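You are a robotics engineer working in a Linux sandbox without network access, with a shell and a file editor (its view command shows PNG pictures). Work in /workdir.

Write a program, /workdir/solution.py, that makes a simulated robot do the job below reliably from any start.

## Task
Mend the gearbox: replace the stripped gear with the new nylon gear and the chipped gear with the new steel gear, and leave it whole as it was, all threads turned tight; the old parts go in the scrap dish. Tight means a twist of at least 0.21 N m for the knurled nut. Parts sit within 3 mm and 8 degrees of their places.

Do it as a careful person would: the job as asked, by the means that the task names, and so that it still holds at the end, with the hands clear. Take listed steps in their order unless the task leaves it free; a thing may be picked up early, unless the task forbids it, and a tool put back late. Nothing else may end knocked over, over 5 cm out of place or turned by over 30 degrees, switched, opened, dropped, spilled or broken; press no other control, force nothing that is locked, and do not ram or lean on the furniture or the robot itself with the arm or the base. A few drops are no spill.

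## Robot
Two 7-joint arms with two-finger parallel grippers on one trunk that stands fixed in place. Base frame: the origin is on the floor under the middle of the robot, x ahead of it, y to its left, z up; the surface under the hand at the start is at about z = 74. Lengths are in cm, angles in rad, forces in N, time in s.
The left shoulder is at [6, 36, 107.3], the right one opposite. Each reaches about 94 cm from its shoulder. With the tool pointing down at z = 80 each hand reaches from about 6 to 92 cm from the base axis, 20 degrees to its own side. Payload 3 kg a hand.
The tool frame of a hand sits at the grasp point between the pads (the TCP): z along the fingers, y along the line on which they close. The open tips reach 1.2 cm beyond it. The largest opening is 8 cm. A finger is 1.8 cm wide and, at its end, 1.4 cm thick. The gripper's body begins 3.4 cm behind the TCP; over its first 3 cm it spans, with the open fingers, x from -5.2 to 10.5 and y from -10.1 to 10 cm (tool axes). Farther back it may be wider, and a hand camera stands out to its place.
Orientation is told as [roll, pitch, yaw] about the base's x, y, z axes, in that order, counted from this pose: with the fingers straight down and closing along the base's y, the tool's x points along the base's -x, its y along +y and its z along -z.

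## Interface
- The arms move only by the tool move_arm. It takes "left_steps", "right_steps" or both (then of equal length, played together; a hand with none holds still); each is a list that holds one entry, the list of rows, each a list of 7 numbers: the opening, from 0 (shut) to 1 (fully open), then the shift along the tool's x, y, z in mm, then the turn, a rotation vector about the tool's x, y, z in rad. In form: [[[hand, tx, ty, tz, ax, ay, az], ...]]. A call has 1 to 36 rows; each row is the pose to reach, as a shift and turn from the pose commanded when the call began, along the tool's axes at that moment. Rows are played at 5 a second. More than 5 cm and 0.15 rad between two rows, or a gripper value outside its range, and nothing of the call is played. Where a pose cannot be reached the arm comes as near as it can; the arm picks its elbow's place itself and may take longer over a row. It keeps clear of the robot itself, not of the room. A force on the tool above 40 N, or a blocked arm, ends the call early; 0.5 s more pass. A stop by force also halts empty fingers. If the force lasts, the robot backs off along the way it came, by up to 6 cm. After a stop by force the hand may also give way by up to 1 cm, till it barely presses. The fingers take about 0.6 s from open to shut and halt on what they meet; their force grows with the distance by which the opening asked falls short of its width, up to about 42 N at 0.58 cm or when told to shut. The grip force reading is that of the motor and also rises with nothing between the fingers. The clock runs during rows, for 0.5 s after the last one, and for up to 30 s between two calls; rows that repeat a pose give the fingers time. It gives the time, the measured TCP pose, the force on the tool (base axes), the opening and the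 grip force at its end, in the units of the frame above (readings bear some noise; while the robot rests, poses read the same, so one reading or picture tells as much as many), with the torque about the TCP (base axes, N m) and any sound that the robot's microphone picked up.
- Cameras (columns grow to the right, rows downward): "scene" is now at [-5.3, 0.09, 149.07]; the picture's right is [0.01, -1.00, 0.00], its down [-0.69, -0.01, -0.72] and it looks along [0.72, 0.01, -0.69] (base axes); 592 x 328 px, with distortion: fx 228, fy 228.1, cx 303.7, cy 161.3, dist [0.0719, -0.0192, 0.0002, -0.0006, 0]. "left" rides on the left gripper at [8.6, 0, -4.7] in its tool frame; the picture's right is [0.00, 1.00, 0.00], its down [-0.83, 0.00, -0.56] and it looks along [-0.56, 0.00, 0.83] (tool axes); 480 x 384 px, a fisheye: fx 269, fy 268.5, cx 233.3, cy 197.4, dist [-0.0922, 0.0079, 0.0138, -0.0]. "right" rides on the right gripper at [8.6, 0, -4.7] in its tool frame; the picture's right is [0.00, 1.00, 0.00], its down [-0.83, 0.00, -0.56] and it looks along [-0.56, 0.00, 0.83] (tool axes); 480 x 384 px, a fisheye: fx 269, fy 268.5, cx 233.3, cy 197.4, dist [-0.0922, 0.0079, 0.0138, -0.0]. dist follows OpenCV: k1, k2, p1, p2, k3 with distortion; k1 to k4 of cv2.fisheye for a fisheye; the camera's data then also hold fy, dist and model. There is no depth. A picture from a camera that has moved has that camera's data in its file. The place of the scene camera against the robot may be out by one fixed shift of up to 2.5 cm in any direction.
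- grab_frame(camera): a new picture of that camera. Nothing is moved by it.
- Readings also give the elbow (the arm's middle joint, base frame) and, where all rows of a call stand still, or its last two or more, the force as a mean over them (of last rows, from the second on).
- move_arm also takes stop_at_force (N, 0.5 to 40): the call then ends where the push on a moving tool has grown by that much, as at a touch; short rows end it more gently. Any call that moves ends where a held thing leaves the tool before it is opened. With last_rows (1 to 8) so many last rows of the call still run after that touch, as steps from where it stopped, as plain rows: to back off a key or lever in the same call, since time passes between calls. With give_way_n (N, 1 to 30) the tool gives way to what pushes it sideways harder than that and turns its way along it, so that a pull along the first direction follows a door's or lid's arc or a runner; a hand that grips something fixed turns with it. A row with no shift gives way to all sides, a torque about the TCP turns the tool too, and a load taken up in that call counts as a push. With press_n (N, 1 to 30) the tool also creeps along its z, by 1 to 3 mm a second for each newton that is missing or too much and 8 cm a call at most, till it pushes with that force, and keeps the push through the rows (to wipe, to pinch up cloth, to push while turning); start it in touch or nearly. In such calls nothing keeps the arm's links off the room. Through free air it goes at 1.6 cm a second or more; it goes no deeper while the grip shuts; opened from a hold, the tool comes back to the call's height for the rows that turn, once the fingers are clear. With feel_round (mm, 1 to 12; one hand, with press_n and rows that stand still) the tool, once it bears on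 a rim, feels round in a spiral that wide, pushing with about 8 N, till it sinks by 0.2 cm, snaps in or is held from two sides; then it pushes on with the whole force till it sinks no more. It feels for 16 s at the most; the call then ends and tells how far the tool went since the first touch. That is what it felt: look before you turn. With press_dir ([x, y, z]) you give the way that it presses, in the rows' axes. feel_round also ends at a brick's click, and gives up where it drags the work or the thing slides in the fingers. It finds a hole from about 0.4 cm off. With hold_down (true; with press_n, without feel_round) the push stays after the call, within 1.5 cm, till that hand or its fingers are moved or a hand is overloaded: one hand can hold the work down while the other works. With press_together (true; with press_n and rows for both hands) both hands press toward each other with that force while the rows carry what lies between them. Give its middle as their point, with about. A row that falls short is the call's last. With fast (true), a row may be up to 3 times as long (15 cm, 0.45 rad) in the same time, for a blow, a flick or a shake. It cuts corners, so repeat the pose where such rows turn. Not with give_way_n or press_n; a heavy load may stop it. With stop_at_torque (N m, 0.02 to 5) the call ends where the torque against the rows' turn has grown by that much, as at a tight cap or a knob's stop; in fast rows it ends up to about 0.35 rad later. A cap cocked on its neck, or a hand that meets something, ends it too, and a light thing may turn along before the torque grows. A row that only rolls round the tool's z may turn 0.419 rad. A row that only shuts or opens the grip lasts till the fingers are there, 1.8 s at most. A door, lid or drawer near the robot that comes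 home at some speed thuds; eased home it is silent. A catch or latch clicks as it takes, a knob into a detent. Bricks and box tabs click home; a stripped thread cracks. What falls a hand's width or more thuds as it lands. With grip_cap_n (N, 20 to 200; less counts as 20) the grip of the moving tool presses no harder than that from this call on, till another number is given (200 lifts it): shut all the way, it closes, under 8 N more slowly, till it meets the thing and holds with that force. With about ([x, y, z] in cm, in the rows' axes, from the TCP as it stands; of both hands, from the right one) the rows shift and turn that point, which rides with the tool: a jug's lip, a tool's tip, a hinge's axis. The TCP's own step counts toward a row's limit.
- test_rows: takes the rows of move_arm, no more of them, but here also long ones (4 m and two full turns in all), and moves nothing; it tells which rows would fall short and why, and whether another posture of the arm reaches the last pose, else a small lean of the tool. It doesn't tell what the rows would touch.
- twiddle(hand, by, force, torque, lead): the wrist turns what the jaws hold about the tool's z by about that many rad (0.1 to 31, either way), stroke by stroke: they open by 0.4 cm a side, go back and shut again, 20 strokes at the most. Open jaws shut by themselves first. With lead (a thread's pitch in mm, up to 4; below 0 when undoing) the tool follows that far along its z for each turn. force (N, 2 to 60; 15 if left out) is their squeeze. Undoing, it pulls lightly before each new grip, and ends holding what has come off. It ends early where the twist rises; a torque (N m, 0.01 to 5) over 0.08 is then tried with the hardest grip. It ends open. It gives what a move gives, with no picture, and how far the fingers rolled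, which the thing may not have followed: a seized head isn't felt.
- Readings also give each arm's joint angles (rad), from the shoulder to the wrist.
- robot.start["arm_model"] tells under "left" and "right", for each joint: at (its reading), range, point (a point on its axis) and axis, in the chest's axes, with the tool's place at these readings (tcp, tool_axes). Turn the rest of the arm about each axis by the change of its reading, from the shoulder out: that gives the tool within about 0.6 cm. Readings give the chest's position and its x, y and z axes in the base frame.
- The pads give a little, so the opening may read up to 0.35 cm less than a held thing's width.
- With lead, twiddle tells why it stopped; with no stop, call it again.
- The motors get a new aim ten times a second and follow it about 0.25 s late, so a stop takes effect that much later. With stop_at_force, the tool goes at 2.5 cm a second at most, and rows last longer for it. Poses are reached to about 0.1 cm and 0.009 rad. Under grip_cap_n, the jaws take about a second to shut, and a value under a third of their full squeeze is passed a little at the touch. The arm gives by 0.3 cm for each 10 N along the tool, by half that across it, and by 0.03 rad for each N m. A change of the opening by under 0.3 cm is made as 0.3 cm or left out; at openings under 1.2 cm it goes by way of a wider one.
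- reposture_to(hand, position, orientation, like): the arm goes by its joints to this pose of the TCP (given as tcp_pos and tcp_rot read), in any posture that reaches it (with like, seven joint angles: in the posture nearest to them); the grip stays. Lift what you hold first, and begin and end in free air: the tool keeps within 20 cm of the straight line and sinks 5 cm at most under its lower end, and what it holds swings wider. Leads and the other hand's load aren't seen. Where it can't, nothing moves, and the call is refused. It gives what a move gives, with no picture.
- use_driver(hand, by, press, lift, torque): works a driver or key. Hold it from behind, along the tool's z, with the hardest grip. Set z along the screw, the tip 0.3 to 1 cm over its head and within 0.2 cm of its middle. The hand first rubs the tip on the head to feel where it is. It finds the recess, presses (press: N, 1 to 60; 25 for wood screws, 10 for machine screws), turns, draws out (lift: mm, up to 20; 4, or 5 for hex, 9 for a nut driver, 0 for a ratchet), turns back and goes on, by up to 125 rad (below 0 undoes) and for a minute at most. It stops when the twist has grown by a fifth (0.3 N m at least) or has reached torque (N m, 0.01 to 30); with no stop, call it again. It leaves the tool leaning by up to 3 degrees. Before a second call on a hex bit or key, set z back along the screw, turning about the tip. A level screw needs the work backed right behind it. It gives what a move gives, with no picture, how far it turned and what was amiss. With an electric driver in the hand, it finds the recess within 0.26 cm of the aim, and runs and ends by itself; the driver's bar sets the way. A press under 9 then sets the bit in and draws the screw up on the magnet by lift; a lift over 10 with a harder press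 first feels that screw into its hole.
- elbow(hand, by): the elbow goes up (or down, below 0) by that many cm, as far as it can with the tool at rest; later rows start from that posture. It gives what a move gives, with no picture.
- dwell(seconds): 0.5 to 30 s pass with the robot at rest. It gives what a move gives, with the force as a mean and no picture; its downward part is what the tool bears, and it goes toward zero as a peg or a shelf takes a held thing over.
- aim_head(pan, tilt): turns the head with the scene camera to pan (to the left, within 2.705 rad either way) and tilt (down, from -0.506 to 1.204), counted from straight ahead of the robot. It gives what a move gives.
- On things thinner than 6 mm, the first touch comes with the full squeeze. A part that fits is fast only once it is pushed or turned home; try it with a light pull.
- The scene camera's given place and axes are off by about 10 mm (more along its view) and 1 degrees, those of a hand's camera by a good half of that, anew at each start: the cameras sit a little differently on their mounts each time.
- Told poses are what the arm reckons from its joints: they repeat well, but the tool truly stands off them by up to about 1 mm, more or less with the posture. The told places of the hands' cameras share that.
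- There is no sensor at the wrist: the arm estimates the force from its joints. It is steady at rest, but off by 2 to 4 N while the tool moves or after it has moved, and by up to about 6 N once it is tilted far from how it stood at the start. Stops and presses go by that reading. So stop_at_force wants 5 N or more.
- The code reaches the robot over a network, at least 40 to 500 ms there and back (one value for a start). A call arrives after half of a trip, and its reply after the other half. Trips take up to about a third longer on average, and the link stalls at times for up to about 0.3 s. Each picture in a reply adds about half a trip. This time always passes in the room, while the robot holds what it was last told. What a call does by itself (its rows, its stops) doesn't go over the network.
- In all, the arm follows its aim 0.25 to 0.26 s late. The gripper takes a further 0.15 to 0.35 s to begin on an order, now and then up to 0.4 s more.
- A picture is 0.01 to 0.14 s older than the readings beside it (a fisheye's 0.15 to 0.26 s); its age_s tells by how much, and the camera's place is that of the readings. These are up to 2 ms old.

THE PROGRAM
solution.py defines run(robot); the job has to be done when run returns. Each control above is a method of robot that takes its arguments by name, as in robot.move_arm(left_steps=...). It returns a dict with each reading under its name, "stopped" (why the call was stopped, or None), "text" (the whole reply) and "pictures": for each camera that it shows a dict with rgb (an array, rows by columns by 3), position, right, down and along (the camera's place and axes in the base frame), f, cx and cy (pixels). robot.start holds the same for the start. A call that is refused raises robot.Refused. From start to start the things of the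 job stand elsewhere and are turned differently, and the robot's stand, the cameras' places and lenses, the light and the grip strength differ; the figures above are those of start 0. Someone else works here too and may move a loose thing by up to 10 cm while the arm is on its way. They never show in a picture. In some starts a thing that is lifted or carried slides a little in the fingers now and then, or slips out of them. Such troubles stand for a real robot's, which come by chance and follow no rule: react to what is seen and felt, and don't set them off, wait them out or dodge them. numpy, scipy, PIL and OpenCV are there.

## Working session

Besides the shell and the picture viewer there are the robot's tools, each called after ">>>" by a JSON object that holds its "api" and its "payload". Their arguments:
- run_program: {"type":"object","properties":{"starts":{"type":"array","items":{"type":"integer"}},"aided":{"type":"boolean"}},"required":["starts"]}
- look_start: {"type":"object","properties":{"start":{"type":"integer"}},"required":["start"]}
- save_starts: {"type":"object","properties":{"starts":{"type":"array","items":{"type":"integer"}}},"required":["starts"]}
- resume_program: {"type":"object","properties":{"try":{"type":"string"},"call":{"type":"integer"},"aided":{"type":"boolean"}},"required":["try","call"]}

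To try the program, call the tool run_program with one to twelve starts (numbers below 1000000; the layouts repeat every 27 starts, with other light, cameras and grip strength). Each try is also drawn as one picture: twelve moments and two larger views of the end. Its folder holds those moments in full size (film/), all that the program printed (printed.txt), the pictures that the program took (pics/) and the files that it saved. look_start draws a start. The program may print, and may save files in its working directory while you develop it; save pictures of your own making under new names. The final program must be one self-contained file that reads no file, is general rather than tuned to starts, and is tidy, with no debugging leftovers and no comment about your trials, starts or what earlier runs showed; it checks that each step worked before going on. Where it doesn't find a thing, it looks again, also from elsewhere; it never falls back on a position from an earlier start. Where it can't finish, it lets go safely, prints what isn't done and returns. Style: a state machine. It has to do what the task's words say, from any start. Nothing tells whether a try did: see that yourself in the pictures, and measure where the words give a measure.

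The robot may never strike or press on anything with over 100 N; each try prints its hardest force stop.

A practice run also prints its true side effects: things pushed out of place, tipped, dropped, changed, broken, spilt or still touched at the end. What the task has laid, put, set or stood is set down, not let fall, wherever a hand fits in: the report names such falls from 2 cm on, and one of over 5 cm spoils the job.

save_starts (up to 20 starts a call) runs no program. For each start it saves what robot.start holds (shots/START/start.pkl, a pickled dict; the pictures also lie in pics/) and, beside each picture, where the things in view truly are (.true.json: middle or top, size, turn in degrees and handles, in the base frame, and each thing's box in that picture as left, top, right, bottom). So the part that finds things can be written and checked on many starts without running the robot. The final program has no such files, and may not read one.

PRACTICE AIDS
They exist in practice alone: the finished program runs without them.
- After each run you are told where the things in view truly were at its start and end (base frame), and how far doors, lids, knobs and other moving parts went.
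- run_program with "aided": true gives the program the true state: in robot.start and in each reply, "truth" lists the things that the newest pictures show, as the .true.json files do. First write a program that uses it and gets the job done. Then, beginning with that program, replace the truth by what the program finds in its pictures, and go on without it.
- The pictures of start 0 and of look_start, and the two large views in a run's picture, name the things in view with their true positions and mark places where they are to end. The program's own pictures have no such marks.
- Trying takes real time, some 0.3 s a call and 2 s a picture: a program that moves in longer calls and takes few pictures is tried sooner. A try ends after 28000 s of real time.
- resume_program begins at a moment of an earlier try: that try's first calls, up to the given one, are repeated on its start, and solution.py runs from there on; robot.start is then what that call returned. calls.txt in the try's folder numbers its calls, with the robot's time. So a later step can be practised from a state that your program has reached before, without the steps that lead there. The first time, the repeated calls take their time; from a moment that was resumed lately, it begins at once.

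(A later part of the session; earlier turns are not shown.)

View /tmp/c.png

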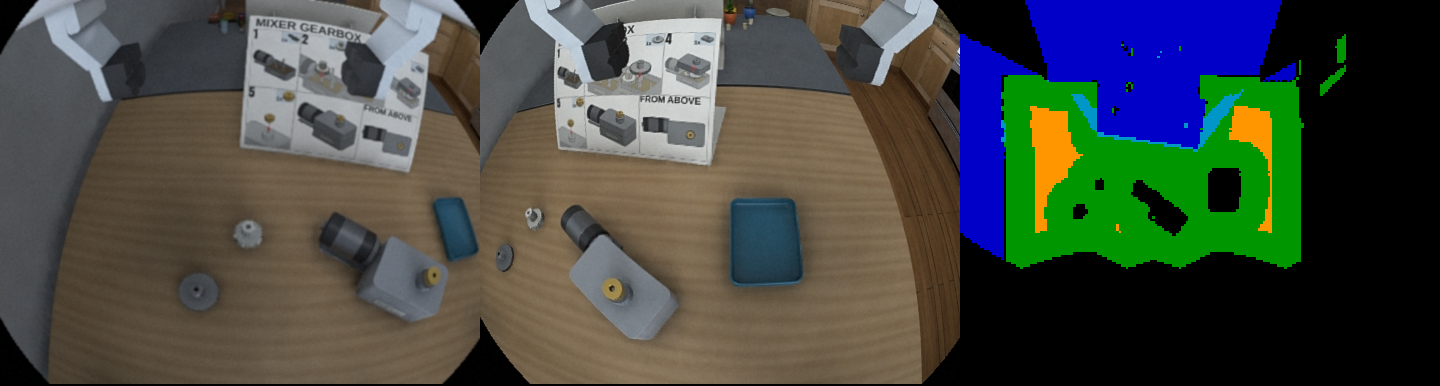

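```bash
cd /workdir && ls && wc -l src/*.py && cat src/p1_shapes.py
```

```text
__pycache__
build.py
col.py
dev.py
geo.py
lib.py
mont.py
pics
runs
shots
solution.py
src
start0
t1.py
t10.py
t2.py
t3.py
t4.py
t5.py
t6.py
t7.py
t8.py
t9.py
tab.py
tile.py
vis0.py
   76 src/devtail.py
  156 src/p1_shapes.py
  287 src/p2_vision.py
  194 src/p3_hand.py
  134 src/p4_scene.py
  436 src/p5_job.py
 1283 total
"""Mend the gearbox: take it apart, swap both gears, close it and tighten the nut.

Lengths are in cm. A pose is [x, y, z, roll, pitch, yaw]. A part's origin lies at its
foot, on its bore; the case's lies under its stud, with x pointing away from the motor.
A hand's pose is that of its TCP, with z pointing up the gripper and the camera at -x.
"""
import math
from collections import Counter, namedtuple
from enum import Enum, auto
from functools import lru_cache

import cv2
import numpy as np
from scipy.spatial.transform import Rotation

TABLE = 74.0
FINGERS_DOWN = np.diag([-1.0, 1.0, -1.0])


# ---------------------------------------------------------------- poses

def turn_of(pose):
    return Rotation.from_euler("xyz", pose[3:]).as_matrix()


def to_base(pose, points):
    return np.asarray(points) @ turn_of(pose).T + pose[:3]


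def to_local(pose, points):
    return (np.asarray(points) - pose[:3]) @ turn_of(pose)


def compose(outer, inner):
    turn = Rotation.from_matrix(turn_of(outer) @ turn_of(inner))
    return np.r_[to_base(outer, inner[:3]), turn.as_euler("xyz")]


def invert(pose):
    return np.r_[to_local(pose, np.zeros(3)), Rotation.from_matrix(turn_of(pose).T).as_euler("xyz")]


def upright(x, y, z, yaw=0.0):
    return np.array([x, y, z, 0.0, 0.0, yaw])


def raised(pose, by):
    return pose + upright(0.0, 0.0, by)


def at_height(points, z):
    return np.concatenate([points[..., :2], np.full(points.shape[:-1] + (1,), z)], axis=-1)


def apart(one, other):
    """The distance between points or poses, seen from above."""
    return np.linalg.norm(one[..., :2] - other[..., :2], axis=-1)


def wrap(angle):
    return (angle + math.pi) % (2 * math.pi) - math.pi


def square_grid(centre, half, step):
    """Points round a centre; the first index runs along x, the second along y."""
    axis = np.arange(-int(half / step), int(half / step) + 1) * step
    return np.stack(np.meshgrid(axis, axis, indexing="ij"), -1) + np.asarray(centre)[:2]


# ---------------------------------------------------------------- shapes

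# An upright prism over a rounded rectangle, in its part's own axes; blur is the
# uncertainty of its outline in a picture, in pixels (large for teeth).
Block = namedtuple("Block", "x y half_x half_y radius foot top blur", defaults=(0.6,))
# Blocks give outlines and take up room, rims only give outlines, bulk only takes up room.
Shape = namedtuple("Shape", "blocks rims bulk", defaults=((), ()))


def disc(radius, foot, top, blur=0.6, x=0.0, y=0.0):
    return Block(x, y, radius, radius, radius, foot, top, blur)


def bore(radius, top):
    return disc(radius, top, top, 0.3)


def housing(foot, top):
    return Block(-1.9, 0.3, 7.6, 4.8, 1.2, foot, top)


MOTOR = Block(-15.2, 2.9, 5.7, 3.2, 0.5, 0.0, 6.8)
STUD = disc(0.4, 0.0, 11.1)
POST = disc(0.4, 0.0, 6.5, x=-4.46)
DOWELS = (disc(0.3, 0.0, 6.1, x=-8.25, y=0.3), disc(0.3, 0.0, 6.1, x=4.5, y=0.3))

NUT = Shape((disc(1.47, 0.6, 1.9),), (bore(0.4, 1.9),), (disc(0.9, 0.0, 0.6),))
CLUSTER = Shape((disc(2.28, 0.0, 1.4, 1.5), disc(1.08, 1.4, 3.8, 1.5)), (bore(0.4, 3.8),))
WHEEL = Shape((disc(3.22, 0.0, 0.8, 1.2), disc(1.08, 0.8, 2.8)), (bore(0.4, 2.8),))
COVER = Shape((housing(0.0, 3.4), disc(1.78, 3.4, 5.2)), (bore(0.45, 5.2),))
OPEN_CASE = Shape((housing(0.5, 4.6),), (Block(-1.9, 0.3, 7.2, 4.4, 0.8, 4.6, 4.6),), (MOTOR, STUD, POST) + DOWELS)
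COVERED_CASE = Shape((housing(0.5, 8.0), disc(1.78, 8.0, 9.8)), (), (MOTOR, STUD))
WHOLE_CASE = Shape(COVERED_CASE.blocks + (disc(1.47, 10.4, 11.7),), (bore(0.4, 11.7),), (MOTOR,))
DISH = Shape((Block(0.0, 0.0, 6.0, 8.0, 1.7, 0.0, 2.2),))
DISH_FLOOR = 0.4


def is_round(shape):
    return shape.blocks[0].half_x == shape.blocks[0].radius


def height_of(shape):
    return max(block.top for block in shape.blocks + shape.bulk)


@lru_cache(maxsize=None)
def outline(block, step=0.3):
    """Points round a block and their outward normals."""
    inner = np.array([block.half_x, block.half_y]) - block.radius
    count = max(5, int(math.pi / 2 * block.radius / step))
    points, normals = [], []
    for quarter, signs in enumerate([(1, 1), (-1, 1), (-1, -1), (1, -1)]):
        angles = (quarter + (np.arange(count) + 0.5) / count) * math.pi / 2
        normal = np.c_[np.cos(angles), np.sin(angles)]
        points.append(signs * inner + block.radius * normal)
        normals.append(normal)
        length = 2 * inner[quarter % 2]
        steps = int(length / step)
        if steps:
            angle = (quarter + 1) * math.pi / 2
            normal = np.array([math.cos(angle), math.sin(angle)])
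            run = (np.arange(steps) + 0.5)[:, None] / steps * length * [-normal[1], normal[0]]
            points.append(signs * inner + block.radius * normal + run)
            normals.append(np.tile(normal, (steps, 1)))
    return np.vstack(points) + [block.x, block.y], np.vstack(normals)


def plan_distance(block, points):
    """Signed distance from a block's outline, seen from above."""
    over = np.abs(points[..., :2] - [block.x, block.y]) - [block.half_x, block.half_y] + block.radius
    return np.linalg.norm(np.maximum(over, 0), axis=-1) + np.minimum(over.max(-1), 0) - block.radius


def hull_of(block):
    """Points whose convex hull is the block."""
    ring = outline(block)[0]
    return np.vstack([at_height(ring, block.foot), at_height(ring, block.top)])


@lru_cache(maxsize=None)
def roof_of(shape):
    """Points that cover a shape as it is seen from above."""
    points = []
    for block in shape.blocks + shape.bulk:
        grid = square_grid(block, max(block.half_x, block.half_y), 1.0)
        points += [hull_of(block), at_height(grid[plan_distance(block, grid) < 0], block.top)]
    return np.vstack(points)
```

```bash
cd /workdir && cat src/p2_vision.py
```

```text
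from p1_shapes import *  #DEV

# ---------------------------------------------------------------- pictures

def sample(image, pixels):
    """An image's values at points between its pixels; 0 outside it."""
    flat = pixels.reshape(-1, 2).astype(np.float32)
    padded = np.vstack([flat, np.zeros((-len(flat) % 512, 2), np.float32)]).reshape(-1, 512, 2)
    values = cv2.remap(image, padded, None, cv2.INTER_LINEAR)
    return values.reshape(padded.size // 2, -1)[:len(flat)].reshape(pixels.shape[:-1] + image.shape[2:])


def ramp(values, start, end):
    return np.clip((values - start) / (end - start), 0, 1).astype(np.float32)


class Camera:
    """What has been learnt about a hand's camera."""

    def __init__(self):
        self.mount = np.zeros(6)  # its shift and turn off its told place
        self.table_tint = None


class Picture:
    """A hand camera's picture, with what it shows sorted by colour."""

    def __init__(self, data, camera, tool, gap):
        self.lens = data
        self.camera = camera
        self.tool = tool
        self.told_axes = np.array([data["right"], data["down"], data["along"]]).T
        rgb = data["rgb"].astype(np.float32)
        red, green, blue = cv2.split(rgb)
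        self.channels = np.dstack([cv2.GaussianBlur((red + green + blue) / 3, (0, 0), 0.6),
                                   cv2.GaussianBlur(red - blue, (0, 0), 0.9),
                                   cv2.GaussianBlur(green - (red + blue) / 2, (0, 0), 0.9)])
        self.valid = np.zeros(red.shape, np.float32)
        cv2.circle(self.valid, (int(data["cx"]), int(data["cy"])), int(0.97 * data["f"]), 1, -1)
        self.valid[:3] = self.valid[-3:] = self.valid[:, :3] = self.valid[:, -3:] = 0
        self._hide_fingers(gap)
        self.colours = self._sort_colours(rgb)

    def eye(self, mount=None):
        """The camera's place and axes."""
        mount = self.camera.mount if mount is None else mount
        return (self.lens["position"] + self.told_axes @ mount[:3],
                self.told_axes @ Rotation.from_rotvec(mount[3:]).as_matrix())

    def project(self, points, mount=None):
        place, axes = self.eye(mount)
        ray = (points - place) @ axes
        side = np.maximum(np.hypot(ray[..., 0], ray[..., 1]), 1e-9)
        angle = np.minimum(np.arctan2(side, ray[..., 2]), 1.5)
        scale = angle * np.polyval([*self.lens["dist"][::-1], 1.0], angle ** 2) / side
        return (ray[..., :2] * scale[..., None] * [self.lens["f"], self.lens["fy"]]
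                + [self.lens["cx"], self.lens["cy"]])

    def silhouette(self, hulls, border=0):
        """1 where the picture shows any of the convex hulls, or lies within a border of pixels."""
        mask = np.zeros(self.valid.shape, np.float32)
        for points in hulls:
            cv2.fillConvexPoly(mask, cv2.convexHull(self.project(points).astype(np.int32)), 1)
        return cv2.dilate(mask, np.ones((2 * border + 1,) * 2, np.uint8))

    def hide(self, shape, pose, border):
        """Leave out the part of the picture that a thing takes up."""
        hulls = [to_base(pose, hull_of(block)) for block in shape.blocks + shape.bulk]
        self.valid = self.valid * (1 - self.silhouette(hulls, border))

    def _hide_fingers(self, gap):
        margin = 0.12 if self.camera.mount.any() else 0.6
        pad = [(0.0, -1.2), (1.5, -1.2), (0.0, 1.4), (1.8, 1.4)]
        shank = [(0.6, 1.2), (2.0, 0.0), (3.0, 3.6), (5.5, 3.0)]
        hulls = [to_base(self.tool, [[x, side * (gap / 2 + y + dy), z + dz] for y, z in piece
                                     for x in (-1.0 - margin, 1.0 + margin)
                                     for dy in (-margin, margin) for dz in (-margin, margin)])
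                 for side in (-1, 1) for piece in (pad, shank)]
        self.valid *= 1 - self.silhouette(hulls)

    def _sort_colours(self, rgb):
        """Colours are judged against the table's, the commonest one in the camera's first picture."""
        red, green, blue = cv2.split(np.log(cv2.GaussianBlur(rgb, (0, 0), 1.0) + 6))
        tints = np.dstack([red - blue, (red + green + blue) / 3])
        if self.camera.table_tint is None:
            seen = tints[self.valid > 0]
            levels = np.arange(-0.5, 1.5, 0.02)
            near = max((np.abs(seen[:, 0] - level) < 0.08 for level in levels), key=np.sum)
            self.camera.table_tint = np.median(seen[near], axis=0)
        warmth, light = np.moveaxis(tints - self.camera.table_tint, -1, 0)
        blue, gold = ramp(warmth, -0.6, -0.75), ramp(warmth, 0.1, 0.2)
        cool = np.maximum(ramp(warmth, -0.13, -0.23), ramp(light, -1.0, -1.3))
        wood = (1 - cool) * (1 - gold)
        return {"wood": wood, "grey": cool * (1 - blue) * (1 - gold), "blue": blue, "gold": gold,
                "grey or greasy": (1 - wood * ramp(light, -0.7, -0.45)) * (1 - blue)}

    def slopes(self, blur):
        """The picture's structure tensor (xx, xy, yy), summed over its channels."""
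        smooth = cv2.GaussianBlur(self.channels, (0, 0), blur)
        dx, dy = (cv2.Sobel(smooth, cv2.CV_32F, *order, scale=0.125) for order in ((1, 0), (0, 1)))
        return np.dstack([(dx * dx).sum(2), (dx * dy).sum(2), (dy * dy).sum(2)]) * self.valid[..., None]


# ---------------------------------------------------------------- fitting shapes to edges

Edges = namedtuple("Edges", "points pixels normals blur")
MOUNT_SPREAD = np.array([0.6, 0.6, 0.6, 0.012, 0.012, 0.012])
FEWEST_EDGES = 25


def visible_edges(shape, pose, picture):
    """The points of a shape's outlines that the picture can show."""
    points, tangents, blur = [], [], []
    for block in shape.blocks + shape.rims:
        ring, normal = outline(block)
        for z in {block.foot, block.top}:
            points.append(at_height(ring, z))
            tangents.append(at_height(normal[:, ::-1] * [-1, 1], 0.0))
            blur.append(np.full(len(ring), block.blur * (1 if z == block.top else 2)))
    points, tangents, blur = np.vstack(points), np.vstack(tangents), np.concatenate(blur)
    sight = to_local(pose, picture.eye()[0]) - points
    sight /= np.linalg.norm(sight, axis=1, keepdims=True)
    rays = points[:, None] + sight[:, None] * np.geomspace(0.2, 14, 28)[:, None]
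    seen = np.ones(len(points), bool)
    for block in shape.blocks + shape.bulk:
        inside = (rays[..., 2] > block.foot) & (rays[..., 2] < block.top) & (plan_distance(block, rays) < 0)
        seen &= ~inside.any(1)
    pixels = picture.project(to_base(pose, points))
    along = picture.project(to_base(pose, points + 0.02 * tangents)) - pixels
    normals = along[:, ::-1] * [1, -1] / np.maximum(np.linalg.norm(along, axis=1, keepdims=True), 1e-9)
    seen &= sample(picture.valid, pixels) > 0.99
    return Edges(points[seen], pixels[seen], normals[seen], blur[seen])


def edge_support(tensor, pixels, normals):
    """0 to 1: how clearly the picture has an edge across each normal."""
    xx, xy, yy = np.moveaxis(sample(tensor, pixels), -1, 0)
    nx, ny = normals.T
    across = xx * nx * nx + 2 * xy * nx * ny + yy * ny * ny
    return np.maximum(2 * across - xx - yy, 0) / (xx + yy + 4.0)


def support(shape, pose, picture):
    """0 to 1: how well the picture's edges bear a pose out, in the direction where they do so least."""
    edges = visible_edges(shape, pose, picture)
    if len(edges.points) < FEWEST_EDGES:
        return 0.0
    values = edge_support(picture.slopes(0.8), edges.pixels, edges.normals)
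    angles = np.arange(6) * math.pi / 6
    weights = (edges.normals @ [np.cos(angles), np.sin(angles)]) ** 2 / edges.blur[:, None]
    return float((values @ weights / (weights.sum(0) + 1.0)).min())


def best_shift(shape, pose, picture, reach, turns=(0.0,), ways=((1, 0, 0), (0, 1, 0))):
    """The pose, shifted along two ways and turned, whose outlines lie best on edges."""
    shifts = square_grid((0, 0), reach, 0.12).reshape(-1, 2)
    ways = np.array(ways, float)
    tensor = picture.slopes(1.3)
    best, best_score = pose, -1.0
    for turn in turns:
        turned = pose + upright(0, 0, 0, turn)
        edges = visible_edges(shape, turned, picture)
        if len(edges.points) < FEWEST_EDGES:
            continue
        points = to_base(turned, edges.points)
        rates = np.stack([picture.project(points + 0.5 * way) - picture.project(points - 0.5 * way) for way in ways])
        pixels = edges.pixels + np.tensordot(shifts, rates, 1)
        scores = np.average(edge_support(tensor, pixels, edges.normals), axis=1, weights=1 / edges.blur)
        if scores.max() > best_score:
            best, best_score = turned + upright(*shifts[scores.argmax()] @ ways), scores.max()
    return best


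def snap(edges, picture, reach):
    """The nearest strong edge across each outline point: (points, pixels, normals, weights)."""
    offsets = np.arange(-reach - 1, reach + 1.01, 0.5)
    tangents = edges.normals[:, ::-1] * [-1, 1] * np.maximum(1.0, 1.5 * edges.blur)[:, None]
    line = edges.pixels[:, None] + offsets[:, None] * edges.normals[:, None]
    profile = sum(sample(picture.channels, line + k * tangents[:, None]) for k in (-1, 0, 1)) / 3
    slope = np.linalg.norm(profile[:, 2:] - profile[:, :-2], axis=2)
    offsets = offsets[1:-1]
    peaks = (slope[:, 1:-1] >= slope[:, :-2]) & (slope[:, 1:-1] > slope[:, 2:])
    merit = peaks * slope[:, 1:-1] * np.exp(-0.5 * (offsets[1:-1] / (0.6 * reach)) ** 2)
    index, rows = merit.argmax(1) + 1, np.arange(len(slope))
    before, peak, after = (slope[rows, index + k] for k in (-1, 0, 1))
    offset = offsets[index] + 0.25 * (before - after) / np.minimum(before - 2 * peak + after, -1e-6)
    found = merit.max(1) > 0
    weights = peak ** 2 / (peak ** 2 + 25.0) / edges.blur
    pixels = edges.pixels + offset[:, None] * edges.normals
    return edges.points[found], pixels[found], edges.normals[found], weights[found]


def match_edges(shape, poses, pictures, reach):
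    """Each picture that shows enough of the shape, with the edges found in it."""
    edges = [visible_edges(shape, pose, picture) for pose, picture in zip(poses, pictures)]
    return [(picture, *snap(seen, picture, reach)) for picture, seen in zip(pictures, edges)
            if len(seen.points) >= FEWEST_EDGES]


def adjust(matches, pose, prior, spread, free_mount):
    """Robust least squares over a pose and, if asked, the camera's mount.

    spread tells how far the pose may lie off the prior, along and about the prior's own axes.
    """
    def misfit(values):
        moved = compose(prior, values[:6])
        return np.concatenate([((picture.project(to_base(moved, points), values[6:]) - pixels) * normals).sum(1)
                               for picture, points, pixels, normals, _ in matches])

    if not matches:
        return pose
    camera = matches[0][0].camera
    values = np.r_[compose(invert(prior), pose), camera.mount]
    spread = np.r_[spread, MOUNT_SPREAD * free_mount]
    free = np.flatnonzero(spread)
    stiffness = 1 / spread[free] ** 2
    weights = np.concatenate([match[-1] for match in matches])
    for tolerance in (3.0, 3.0, 1.2, 1.2, 1.2):
        error = misfit(values)
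        rates = np.stack([(misfit(values + 1e-4 * np.eye(12)[k]) - error) / 1e-4 for k in free], 1)
        trust = 0.25 * weights ** 2 / (1 + (error * weights / tolerance) ** 2)
        values[free] -= np.linalg.solve(rates.T @ (rates * trust[:, None]) + np.diag(stiffness),
                                        rates.T @ (trust * error) + stiffness * values[free])
    camera.mount = values[6:]
    return compose(prior, values[:6])


def refine(shape, pose, pictures, spread, prior=None, free_mount=False, reaches=(4, 3, 2)):
    """Pull a pose onto the nearest edges."""
    prior = pose if prior is None else prior
    for reach in reaches:
        pose = adjust(match_edges(shape, [pose] * len(pictures), pictures, reach), pose, prior, spread, free_mount)
    return pose


def spread_on_floor(shape, height=0.0):
    return np.array([5.0, 5.0, height, 0.0, 0.0, 0.0 if is_round(shape) else 0.5])


def fit_standing(shape, pose, picture, reach=1.0, height=0.0):
    """The pose of an upright thing from one picture, given a guess within reach."""
    turns = (0.0,) if is_round(shape) else np.arange(-4, 5) * 0.025
    return refine(shape, best_shift(shape, pose, picture, reach, turns), [picture], spread_on_floor(shape, height))


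def calibrate(shape, pose, pictures):
    """Solve for a camera's mount and a thing's pose from several pictures of it."""
    singles = [fit_standing(shape, pose, picture, 2.0, height=1.0) for picture in pictures]
    spread = spread_on_floor(shape, 0.05)
    fitted = adjust(match_edges(shape, singles, pictures, 2), pose, pose, spread, True)
    return refine(shape, fitted, pictures, spread, pose, True, (4, 3, 2, 2))


# ---------------------------------------------------------------- finding things by colour

def patches(shape, colour, picture, centre, reach, floor=TABLE, count=3):
    """The best (score, pose) at which a patch of a colour has the shape's footprint."""
    solids = [shape.blocks[0]] + [MOTOR] * (MOTOR in shape.bulk)
    cell = 0.25 if is_round(shape) else 0.5
    extent = max(np.abs(outline(block)[0]).max() for block in solids) + 3.0
    grid, stamp = square_grid(centre, reach + extent, cell), square_grid((0, 0), extent, cell)
    ground = picture.colours["wood"] + (colour != "blue") * picture.colours["blue"]
    layers = np.dstack([picture.valid, picture.colours[colour] * picture.valid, ground * picture.valid])
    foot, middle, top = (sample(layers, picture.project(at_height(grid, floor + z)))
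                         for z in np.linspace(solids[0].foot, solids[0].top, 3))
    around = np.maximum(foot, top)

    def share(values, seen, mask):
        """The mean of the values under a mask; what isn't seen counts a little against it."""
        kernel = mask.astype(np.float32) / mask.sum()
        hits, known = (cv2.filter2D(image, -1, kernel, borderType=cv2.BORDER_CONSTANT) for image in (values, seen))
        return hits / (0.7 * known + 0.3)

    yaws = [0.0] if is_round(shape) else np.arange(-math.pi, math.pi, math.pi / 24)
    scores = []
    for yaw in yaws:
        local = to_local(upright(0, 0, 0, yaw), at_height(stamp, 0.0))
        distance = np.min([plan_distance(block, local) for block in solids], axis=0)
        scores.append(share(middle[..., 1], middle[..., 0], distance < 0) ** 2
                      * share(around[..., 2], around[..., 0], (distance > 0.3) & (distance < 1.4)))
    scores = np.array(scores) * (apart(grid, np.asarray(centre)) < reach)
    best = []
    for _ in range(count):
        turn, *index = np.unravel_index(scores.argmax(), scores.shape)
        best.append((float(scores.max()), upright(*grid[tuple(index)], floor, yaws[turn])))
        scores[:, apart(grid, best[-1][1]) < 2.5] = 0
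    return best
```

```bash
cd /workdir && cat src/p3_hand.py src/p4_scene.py
```

```text
from p2_vision import *  #DEV

# ---------------------------------------------------------------- things

class Setback(Exception):
    """A step didn't go as meant; it may be tried again."""


class Thing:
    """Something in the room: where it was last seen and what carries it."""

    def __init__(self, name, shape, colour):
        self.name = name
        self.shape = shape
        self.colour = colour
        self.base = None  # the case, the dish or a hand; None on the table
        self.place = None  # the pose in the base's axes; None while it is missing

    @property
    def pose(self):
        return self.place if self.base is None else compose(self.base.pose, self.place)

    def rest_on(self, base, pose):
        self.base = base
        self.place = pose if base is None else compose(invert(base.pose), pose)


class Part(Thing):
    """A piece of the gearbox.

    It is gripped hold above its foot, where it is width wide. seat is its place in
    the case, and it meets its pin with its foot entry above the table.
    """

    def __init__(self, name, shape, colour, hold, width, seat, entry):
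        super().__init__(name, shape, colour)
        self.hold = hold
        self.width = width
        self.seat = seat
        self.entry = entry


# ---------------------------------------------------------------- hands

ROW_SHIFT = 3.0
ROW_TURN = 0.125
ROWS_PER_CALL = 24
FULL_OPENING = 8.0
ARM_LENGTH = 71.2  # shoulder to wrist, all but stretched
WRIST_OFFSET = np.array([8.8, 20.7])  # from the TCP back and up to the wrist, fingers down
WRIST_RANGE = 1.75
ELBOW_SWAY = 7.0
BODY = Block(-2.65, 0.0, 7.85, 10.1, 3.0, 3.4, 6.4)


def steps_between(start, end, shift=ROW_SHIFT):
    """Poses on the straight way from start to end, one for each row."""
    change = end - start
    count = math.ceil(max(np.linalg.norm(change[:3]) / shift, np.linalg.norm(change[3:]) / ROW_TURN, 1))
    return [start + change * (k + 1) / count for k in range(count)]


def gripper_blocks(gap):
    """The room that a gripper takes up."""
    fingers = [(0.75, 0.75, -1.2), (1.6, 1.0, 0.3), (2.8, 1.8, 1.8)]
    return [BODY] + [Block(0.0, side * (gap / 2 + out), 1.0, half, 0.2, foot, BODY.foot)
                     for side in (-1, 1) for out, half, foot in fingers]


class Hand:
    """One arm with its gripper and camera. Its yaw is counted on past a half turn, as the wrist is wound."""

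    def __init__(self, robot, side):
        self.robot = robot
        self.side = side
        self.sign = 1 if side == "left" else -1
        self.shoulder = np.array([6.0, 36.0 * self.sign, 107.3])
        self.home = upright(35.0, 31.0 * self.sign, 104.0)
        self.camera = Camera()
        self.calibrated_on = set()
        self.load = None
        self.opening = FULL_OPENING
        self._read(robot.start)

    def _read(self, reply):
        joints = reply[self.side + "_joint angles"]
        wound = self.sign * (joints[6] - joints[0] - joints[2])
        self.pose = np.r_[reply[self.side + "_tcp_pos"], reply[self.side + "_tcp_rot"]]
        self.pose[5] = wound + wrap(self.pose[5] - wound)
        self.gap = reply[self.side + "_finger_gap"]
        self.elbow = np.array(reply[self.side + "_elbow"])

    def _call(self, control, **arguments):
        try:
            reply = control(**arguments)
        except self.robot.Refused as refusal:
            raise Setback(f"the {self.side} arm refused a call: {refusal}") from None
        self._read(reply)
        return reply

    def stretch(self, pose):
        return float(apart(pose, self.shoulder))

    def bearing(self, pose):
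        return math.atan2(pose[1] - self.shoulder[1], pose[0] - self.shoulder[0])

    def can_reach(self, pose):
        wrist = np.hypot(self.stretch(pose) - WRIST_OFFSET[0], pose[2] + WRIST_OFFSET[1] - self.shoulder[2])
        return wrist < ARM_LENGTH and abs(pose[5] - self.bearing(pose)) < WRIST_RANGE

    def straighten_elbow(self):
        """The elbow drifts sideways as the arm works; bring it back up, away from walls."""
        bearing = self.bearing(self.pose)
        if abs(to_local(upright(*self.shoulder, bearing), self.elbow)[1]) > ELBOW_SWAY:
            self._call(self.robot.elbow, hand=self.side, by=15)

    def pose_for(self, part_pose, yaw):
        """The hand's pose, at about that yaw, that puts its load at part_pose."""
        if is_round(self.load.shape):
            part_pose = upright(*part_pose[:3], yaw + self.load.place[5])
        pose = compose(part_pose, invert(self.load.place))
        pose[5] = yaw + wrap(pose[5] - yaw)
        return pose

    def play(self, poses, **options):
        """Go through poses, one to a row. Tells why it was stopped, or None."""
        for first in range(0, len(poses), ROWS_PER_CALL):
            axes = turn_of(self.pose) @ FINGERS_DOWN
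            rows = [[self.opening / FULL_OPENING, *(10 * (pose[:3] - self.pose[:3]) @ axes).tolist(),
                     *Rotation.from_matrix(axes.T @ turn_of(pose) @ FINGERS_DOWN).as_rotvec().tolist()]
                    for pose in poses[first:first + ROWS_PER_CALL]]
            stopped = self._call(self.robot.move_arm, **{self.side + "_steps": [rows]}, **options)["stopped"]
            self._check_load()
            if stopped:
                return stopped
        return None

    def _check_load(self):
        part = self.load
        if part and self.gap < part.width - 0.7:
            part.rest_on(None, upright(*part.pose[:2], TABLE, part.pose[5]))
            self.load = None
            raise Setback(f"the {part.name} slipped out of the fingers")

    def follow(self, waypoints, shift=ROW_SHIFT):
        """Move through free air, straight from each waypoint to the next."""
        poses = [self.pose]
        for waypoint in waypoints:
            if np.abs(waypoint - poses[-1]).max() > 0.001:
                poses += steps_between(poses[-1], waypoint, shift)
        stopped = self.play(poses[1:] + poses[-1:])
        error = self.pose - poses[-1]
        if stopped or np.linalg.norm(error[:3]) > 1.0 or np.abs(error[3:]).max() > 0.1:
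            raise Setback(f"the {self.side} hand didn't get to its aim: {stopped or 'out of reach'}")

    def settle(self, pose):
        """Go to a pose nearby and correct what the arm falls short."""
        for _ in range(3):
            self.follow([pose], shift=1.5)
            if np.linalg.norm(self.pose[:3] - pose[:3]) < 0.06:
                break

    def probe(self, pose, force):
        """Move slowly to a pose, or till the push grows by a force. Tells how far short it ended."""
        self.play(steps_between(self.pose, pose, 0.3), stop_at_force=force)
        return float(np.linalg.norm(self.pose[:3] - pose[:3]))

    def feel_down(self):
        """Press the load down, feeling round for its pin."""
        self.play([self.pose] * 3, press_n=8, feel_round=4)

    def set_opening(self, opening):
        self.opening = opening
        self.play([self.pose] * 4)

    def take(self, part, pose):
        self.opening = 0.0
        self.load = part
        part.rest_on(self, pose)

    def release(self, base, pose, opening):
        self.load.rest_on(base, pose)
        self.load = None
        self.set_opening(opening)

    def twiddle(self, **arguments):
        """Turn what lies between the fingers. Tells why it was stopped, or ""."""
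        stopped = self._call(self.robot.twiddle, hand=self.side, **arguments)["stopped"]
        self.opening = min(self.gap, FULL_OPENING)
        return stopped or ""

    def picture(self):
        data = self.robot.grab_frame(camera=self.side)["pictures"][self.side]
        return Picture(data, self.camera, self.pose, self.gap)
from p3_hand import *  #DEV

# ---------------------------------------------------------------- the table and what is on it

WORK_CENTRE = np.array([62.0, 0.0])
WORK_RADIUS = 60.0
SURE_SUPPORT = 0.65
LEAST_SUPPORT = 0.5


class Case(Thing):
    """The gear case, whose looks depend on what is fitted to it."""

    def __init__(self, cover, nut):
        self.cover, self.nut = cover, nut
        self.name, self.colour, self.base, self.place = "gear case", "grey or greasy", None, None

    @property
    def shape(self):
        if self.cover.base is not self:
            return OPEN_CASE
        return WHOLE_CASE if self.nut.base is self else COVERED_CASE


class Scene:
    """All that is known about the things and the free table between them."""

    def __init__(self):
        cluster = dict(hold=3.1, width=2.15, seat=upright(POST.x, POST.y, 3.0), entry=POST.top)
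        wheel = dict(hold=3.25, width=2.15, seat=upright(0, 0, 4.7), entry=STUD.top)
        self.nut = Part("knurled nut", NUT, "gold", 1.5, 2.9, upright(0, 0, 9.8), STUD.top)
        self.cover = Part("cover", COVER, "grey", 4.9, 3.55, upright(0, 0, 4.6), STUD.top)
        self.chipped = Part("chipped gear", WHEEL, "grey", **wheel)
        self.stripped = Part("stripped gear", CLUSTER, "gold", **cluster)
        self.nylon = Part("nylon gear", CLUSTER, "grey", **cluster)
        self.steel = Part("steel gear", WHEEL, "grey", **wheel)
        self.case = Case(self.cover, self.nut)
        self.dish = Thing("scrap dish", DISH, "blue")
        for part in (self.nut, self.cover, self.chipped, self.stripped):
            part.base, part.place = self.case, part.seat
        self.things = [self.case, self.dish, self.steel, self.nylon, self.cover, self.nut, self.chipped, self.stripped]
        self.grid = square_grid(WORK_CENTRE, 80.0, 1.0)
        self.bare = np.zeros(self.grid.shape[:2], bool)
        self.covered = np.zeros(self.grid.shape[:2], bool)

    def known(self, but=()):
        """The things whose places are known and that are in no hand."""
        return [thing for thing in self.things
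                if thing not in but and not isinstance(thing.base, Hand) and thing.place is not None
                and (thing.base is None or thing.base.place is not None)]

    def roofs(self, but=()):
        points = [to_base(thing.pose, roof_of(thing.shape)) for thing in self.known(but)]
        return np.vstack(points + [np.zeros((1, 3))])

    # -- finding things

    def spot(self, thing, pictures, centre, reach):
        """Look for a thing that stands on the table or in the dish. Tells whether it was found."""
        slack = 0.0 if pictures[0].camera.mount.any() else 1.0
        best, best_merit = None, 0.0
        for picture in pictures:
            for score, guess in patches(thing.shape, thing.colour, picture, centre, reach):
                if score < (0.6 if is_round(thing.shape) else 0.4) or self._taken(thing, guess):
                    continue
                guess[2] = self.floor_at(thing, guess)
                pose = fit_standing(thing.shape, guess, picture, 1.3, slack)
                backing = support(thing.shape, pose, picture)
                if backing > LEAST_SUPPORT and backing * score ** 2 > best_merit:
                    best, best_merit = upright(*pose[:2], guess[2], pose[5]), backing * score ** 2
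        if best is not None:
            thing.rest_on(self.dish if best[2] > TABLE else None, best)
        return best is not None

    def track(self, thing, picture):
        """Bring a thing's place up to date from a close picture. Tells whether it was found."""
        slack = 0.0 if picture.camera.mount.any() else 1.0
        pose = fit_standing(thing.shape, thing.pose, picture, 1.0 + slack, slack)
        if support(thing.shape, pose, picture) > SURE_SUPPORT:
            thing.rest_on(thing.base, upright(*pose[:2], thing.pose[2], pose[5]))
            return True
        return self.spot(thing, [picture], thing.pose, 14.0)

    def _taken(self, thing, pose):
        """Whether a pose lies on another thing of the same colour."""
        others = [other for other in self.known(but=[thing]) if thing.colour in other.colour]
        return any(plan_distance(block, to_local(other.pose, pose[:3])) < 0
                   for other in others for block in other.shape.blocks + other.shape.bulk)

    def floor_at(self, thing, pose):
        in_dish = (isinstance(thing, Part) and self.dish.place is not None
                   and plan_distance(DISH.blocks[0], to_local(self.dish.pose, pose[:3])) < -1.0)
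        return TABLE + DISH_FLOOR * in_dish

    # -- free room

    def map_table(self, picture):
        """Note where a picture shows bare table, and where things that aren't the job's."""
        pixels = picture.project(at_height(self.grid, TABLE))
        own = picture.silhouette([to_base(thing.pose, roof_of(thing.shape)) for thing in self.known()], border=8)
        self.bare |= sample(picture.colours["wood"] * picture.valid, pixels) > 0.8
        self.covered |= sample(picture.colours["grey"] * picture.valid * (1 - own), pixels) > 0.8

    def _distance_map(self, blocked):
        free, blocked = (cv2.distanceTransform(mask.astype(np.uint8), cv2.DIST_L2, 5) for mask in (~blocked, blocked))
        return free - blocked

    def leeway(self, pose):
        """How far a gripper's body stays from walls and other tall things, seen from above."""
        tall = cv2.morphologyEx((self.covered & ~self.bare).astype(np.uint8), cv2.MORPH_OPEN, np.ones((5, 5)))
        cells = to_base(pose, hull_of(BODY))[:, :2] - self.grid[0, 0]
        return float(sample(self._distance_map(tall > 0), cells[:, ::-1]).min())

    def room_on_table(self, but):
        """For each grid point, the distance to the nearest thing or edge of the table."""
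        blocked = ~self.bare
        cells = np.rint(self.roofs(but)[:, :2] - self.grid[0, 0]).astype(int).clip(0, len(blocked) - 1)
        blocked[cells[:, 0], cells[:, 1]] = True
        return self._distance_map(blocked)


def clear_height(blocks, pose, roofs, margin):
    """The least z at which blocks that ride with an upright pose pass over all the roofs."""
    local = to_local(upright(*pose[:2], 0.0, pose[5]), roofs)
    return max(local[plan_distance(block, local) < margin, 2].max(initial=TABLE) - block.foot for block in blocks)


def carried_blocks(hand):
    """The room that a hand takes up with its load."""
    blocks = gripper_blocks(max(hand.gap, hand.opening))
    if hand.load:
        radius = np.linalg.norm(roof_of(hand.load.shape)[:, :2], axis=1).max()
        blocks.append(disc(radius, hand.load.place[2], 0.0))
    return blocks
```

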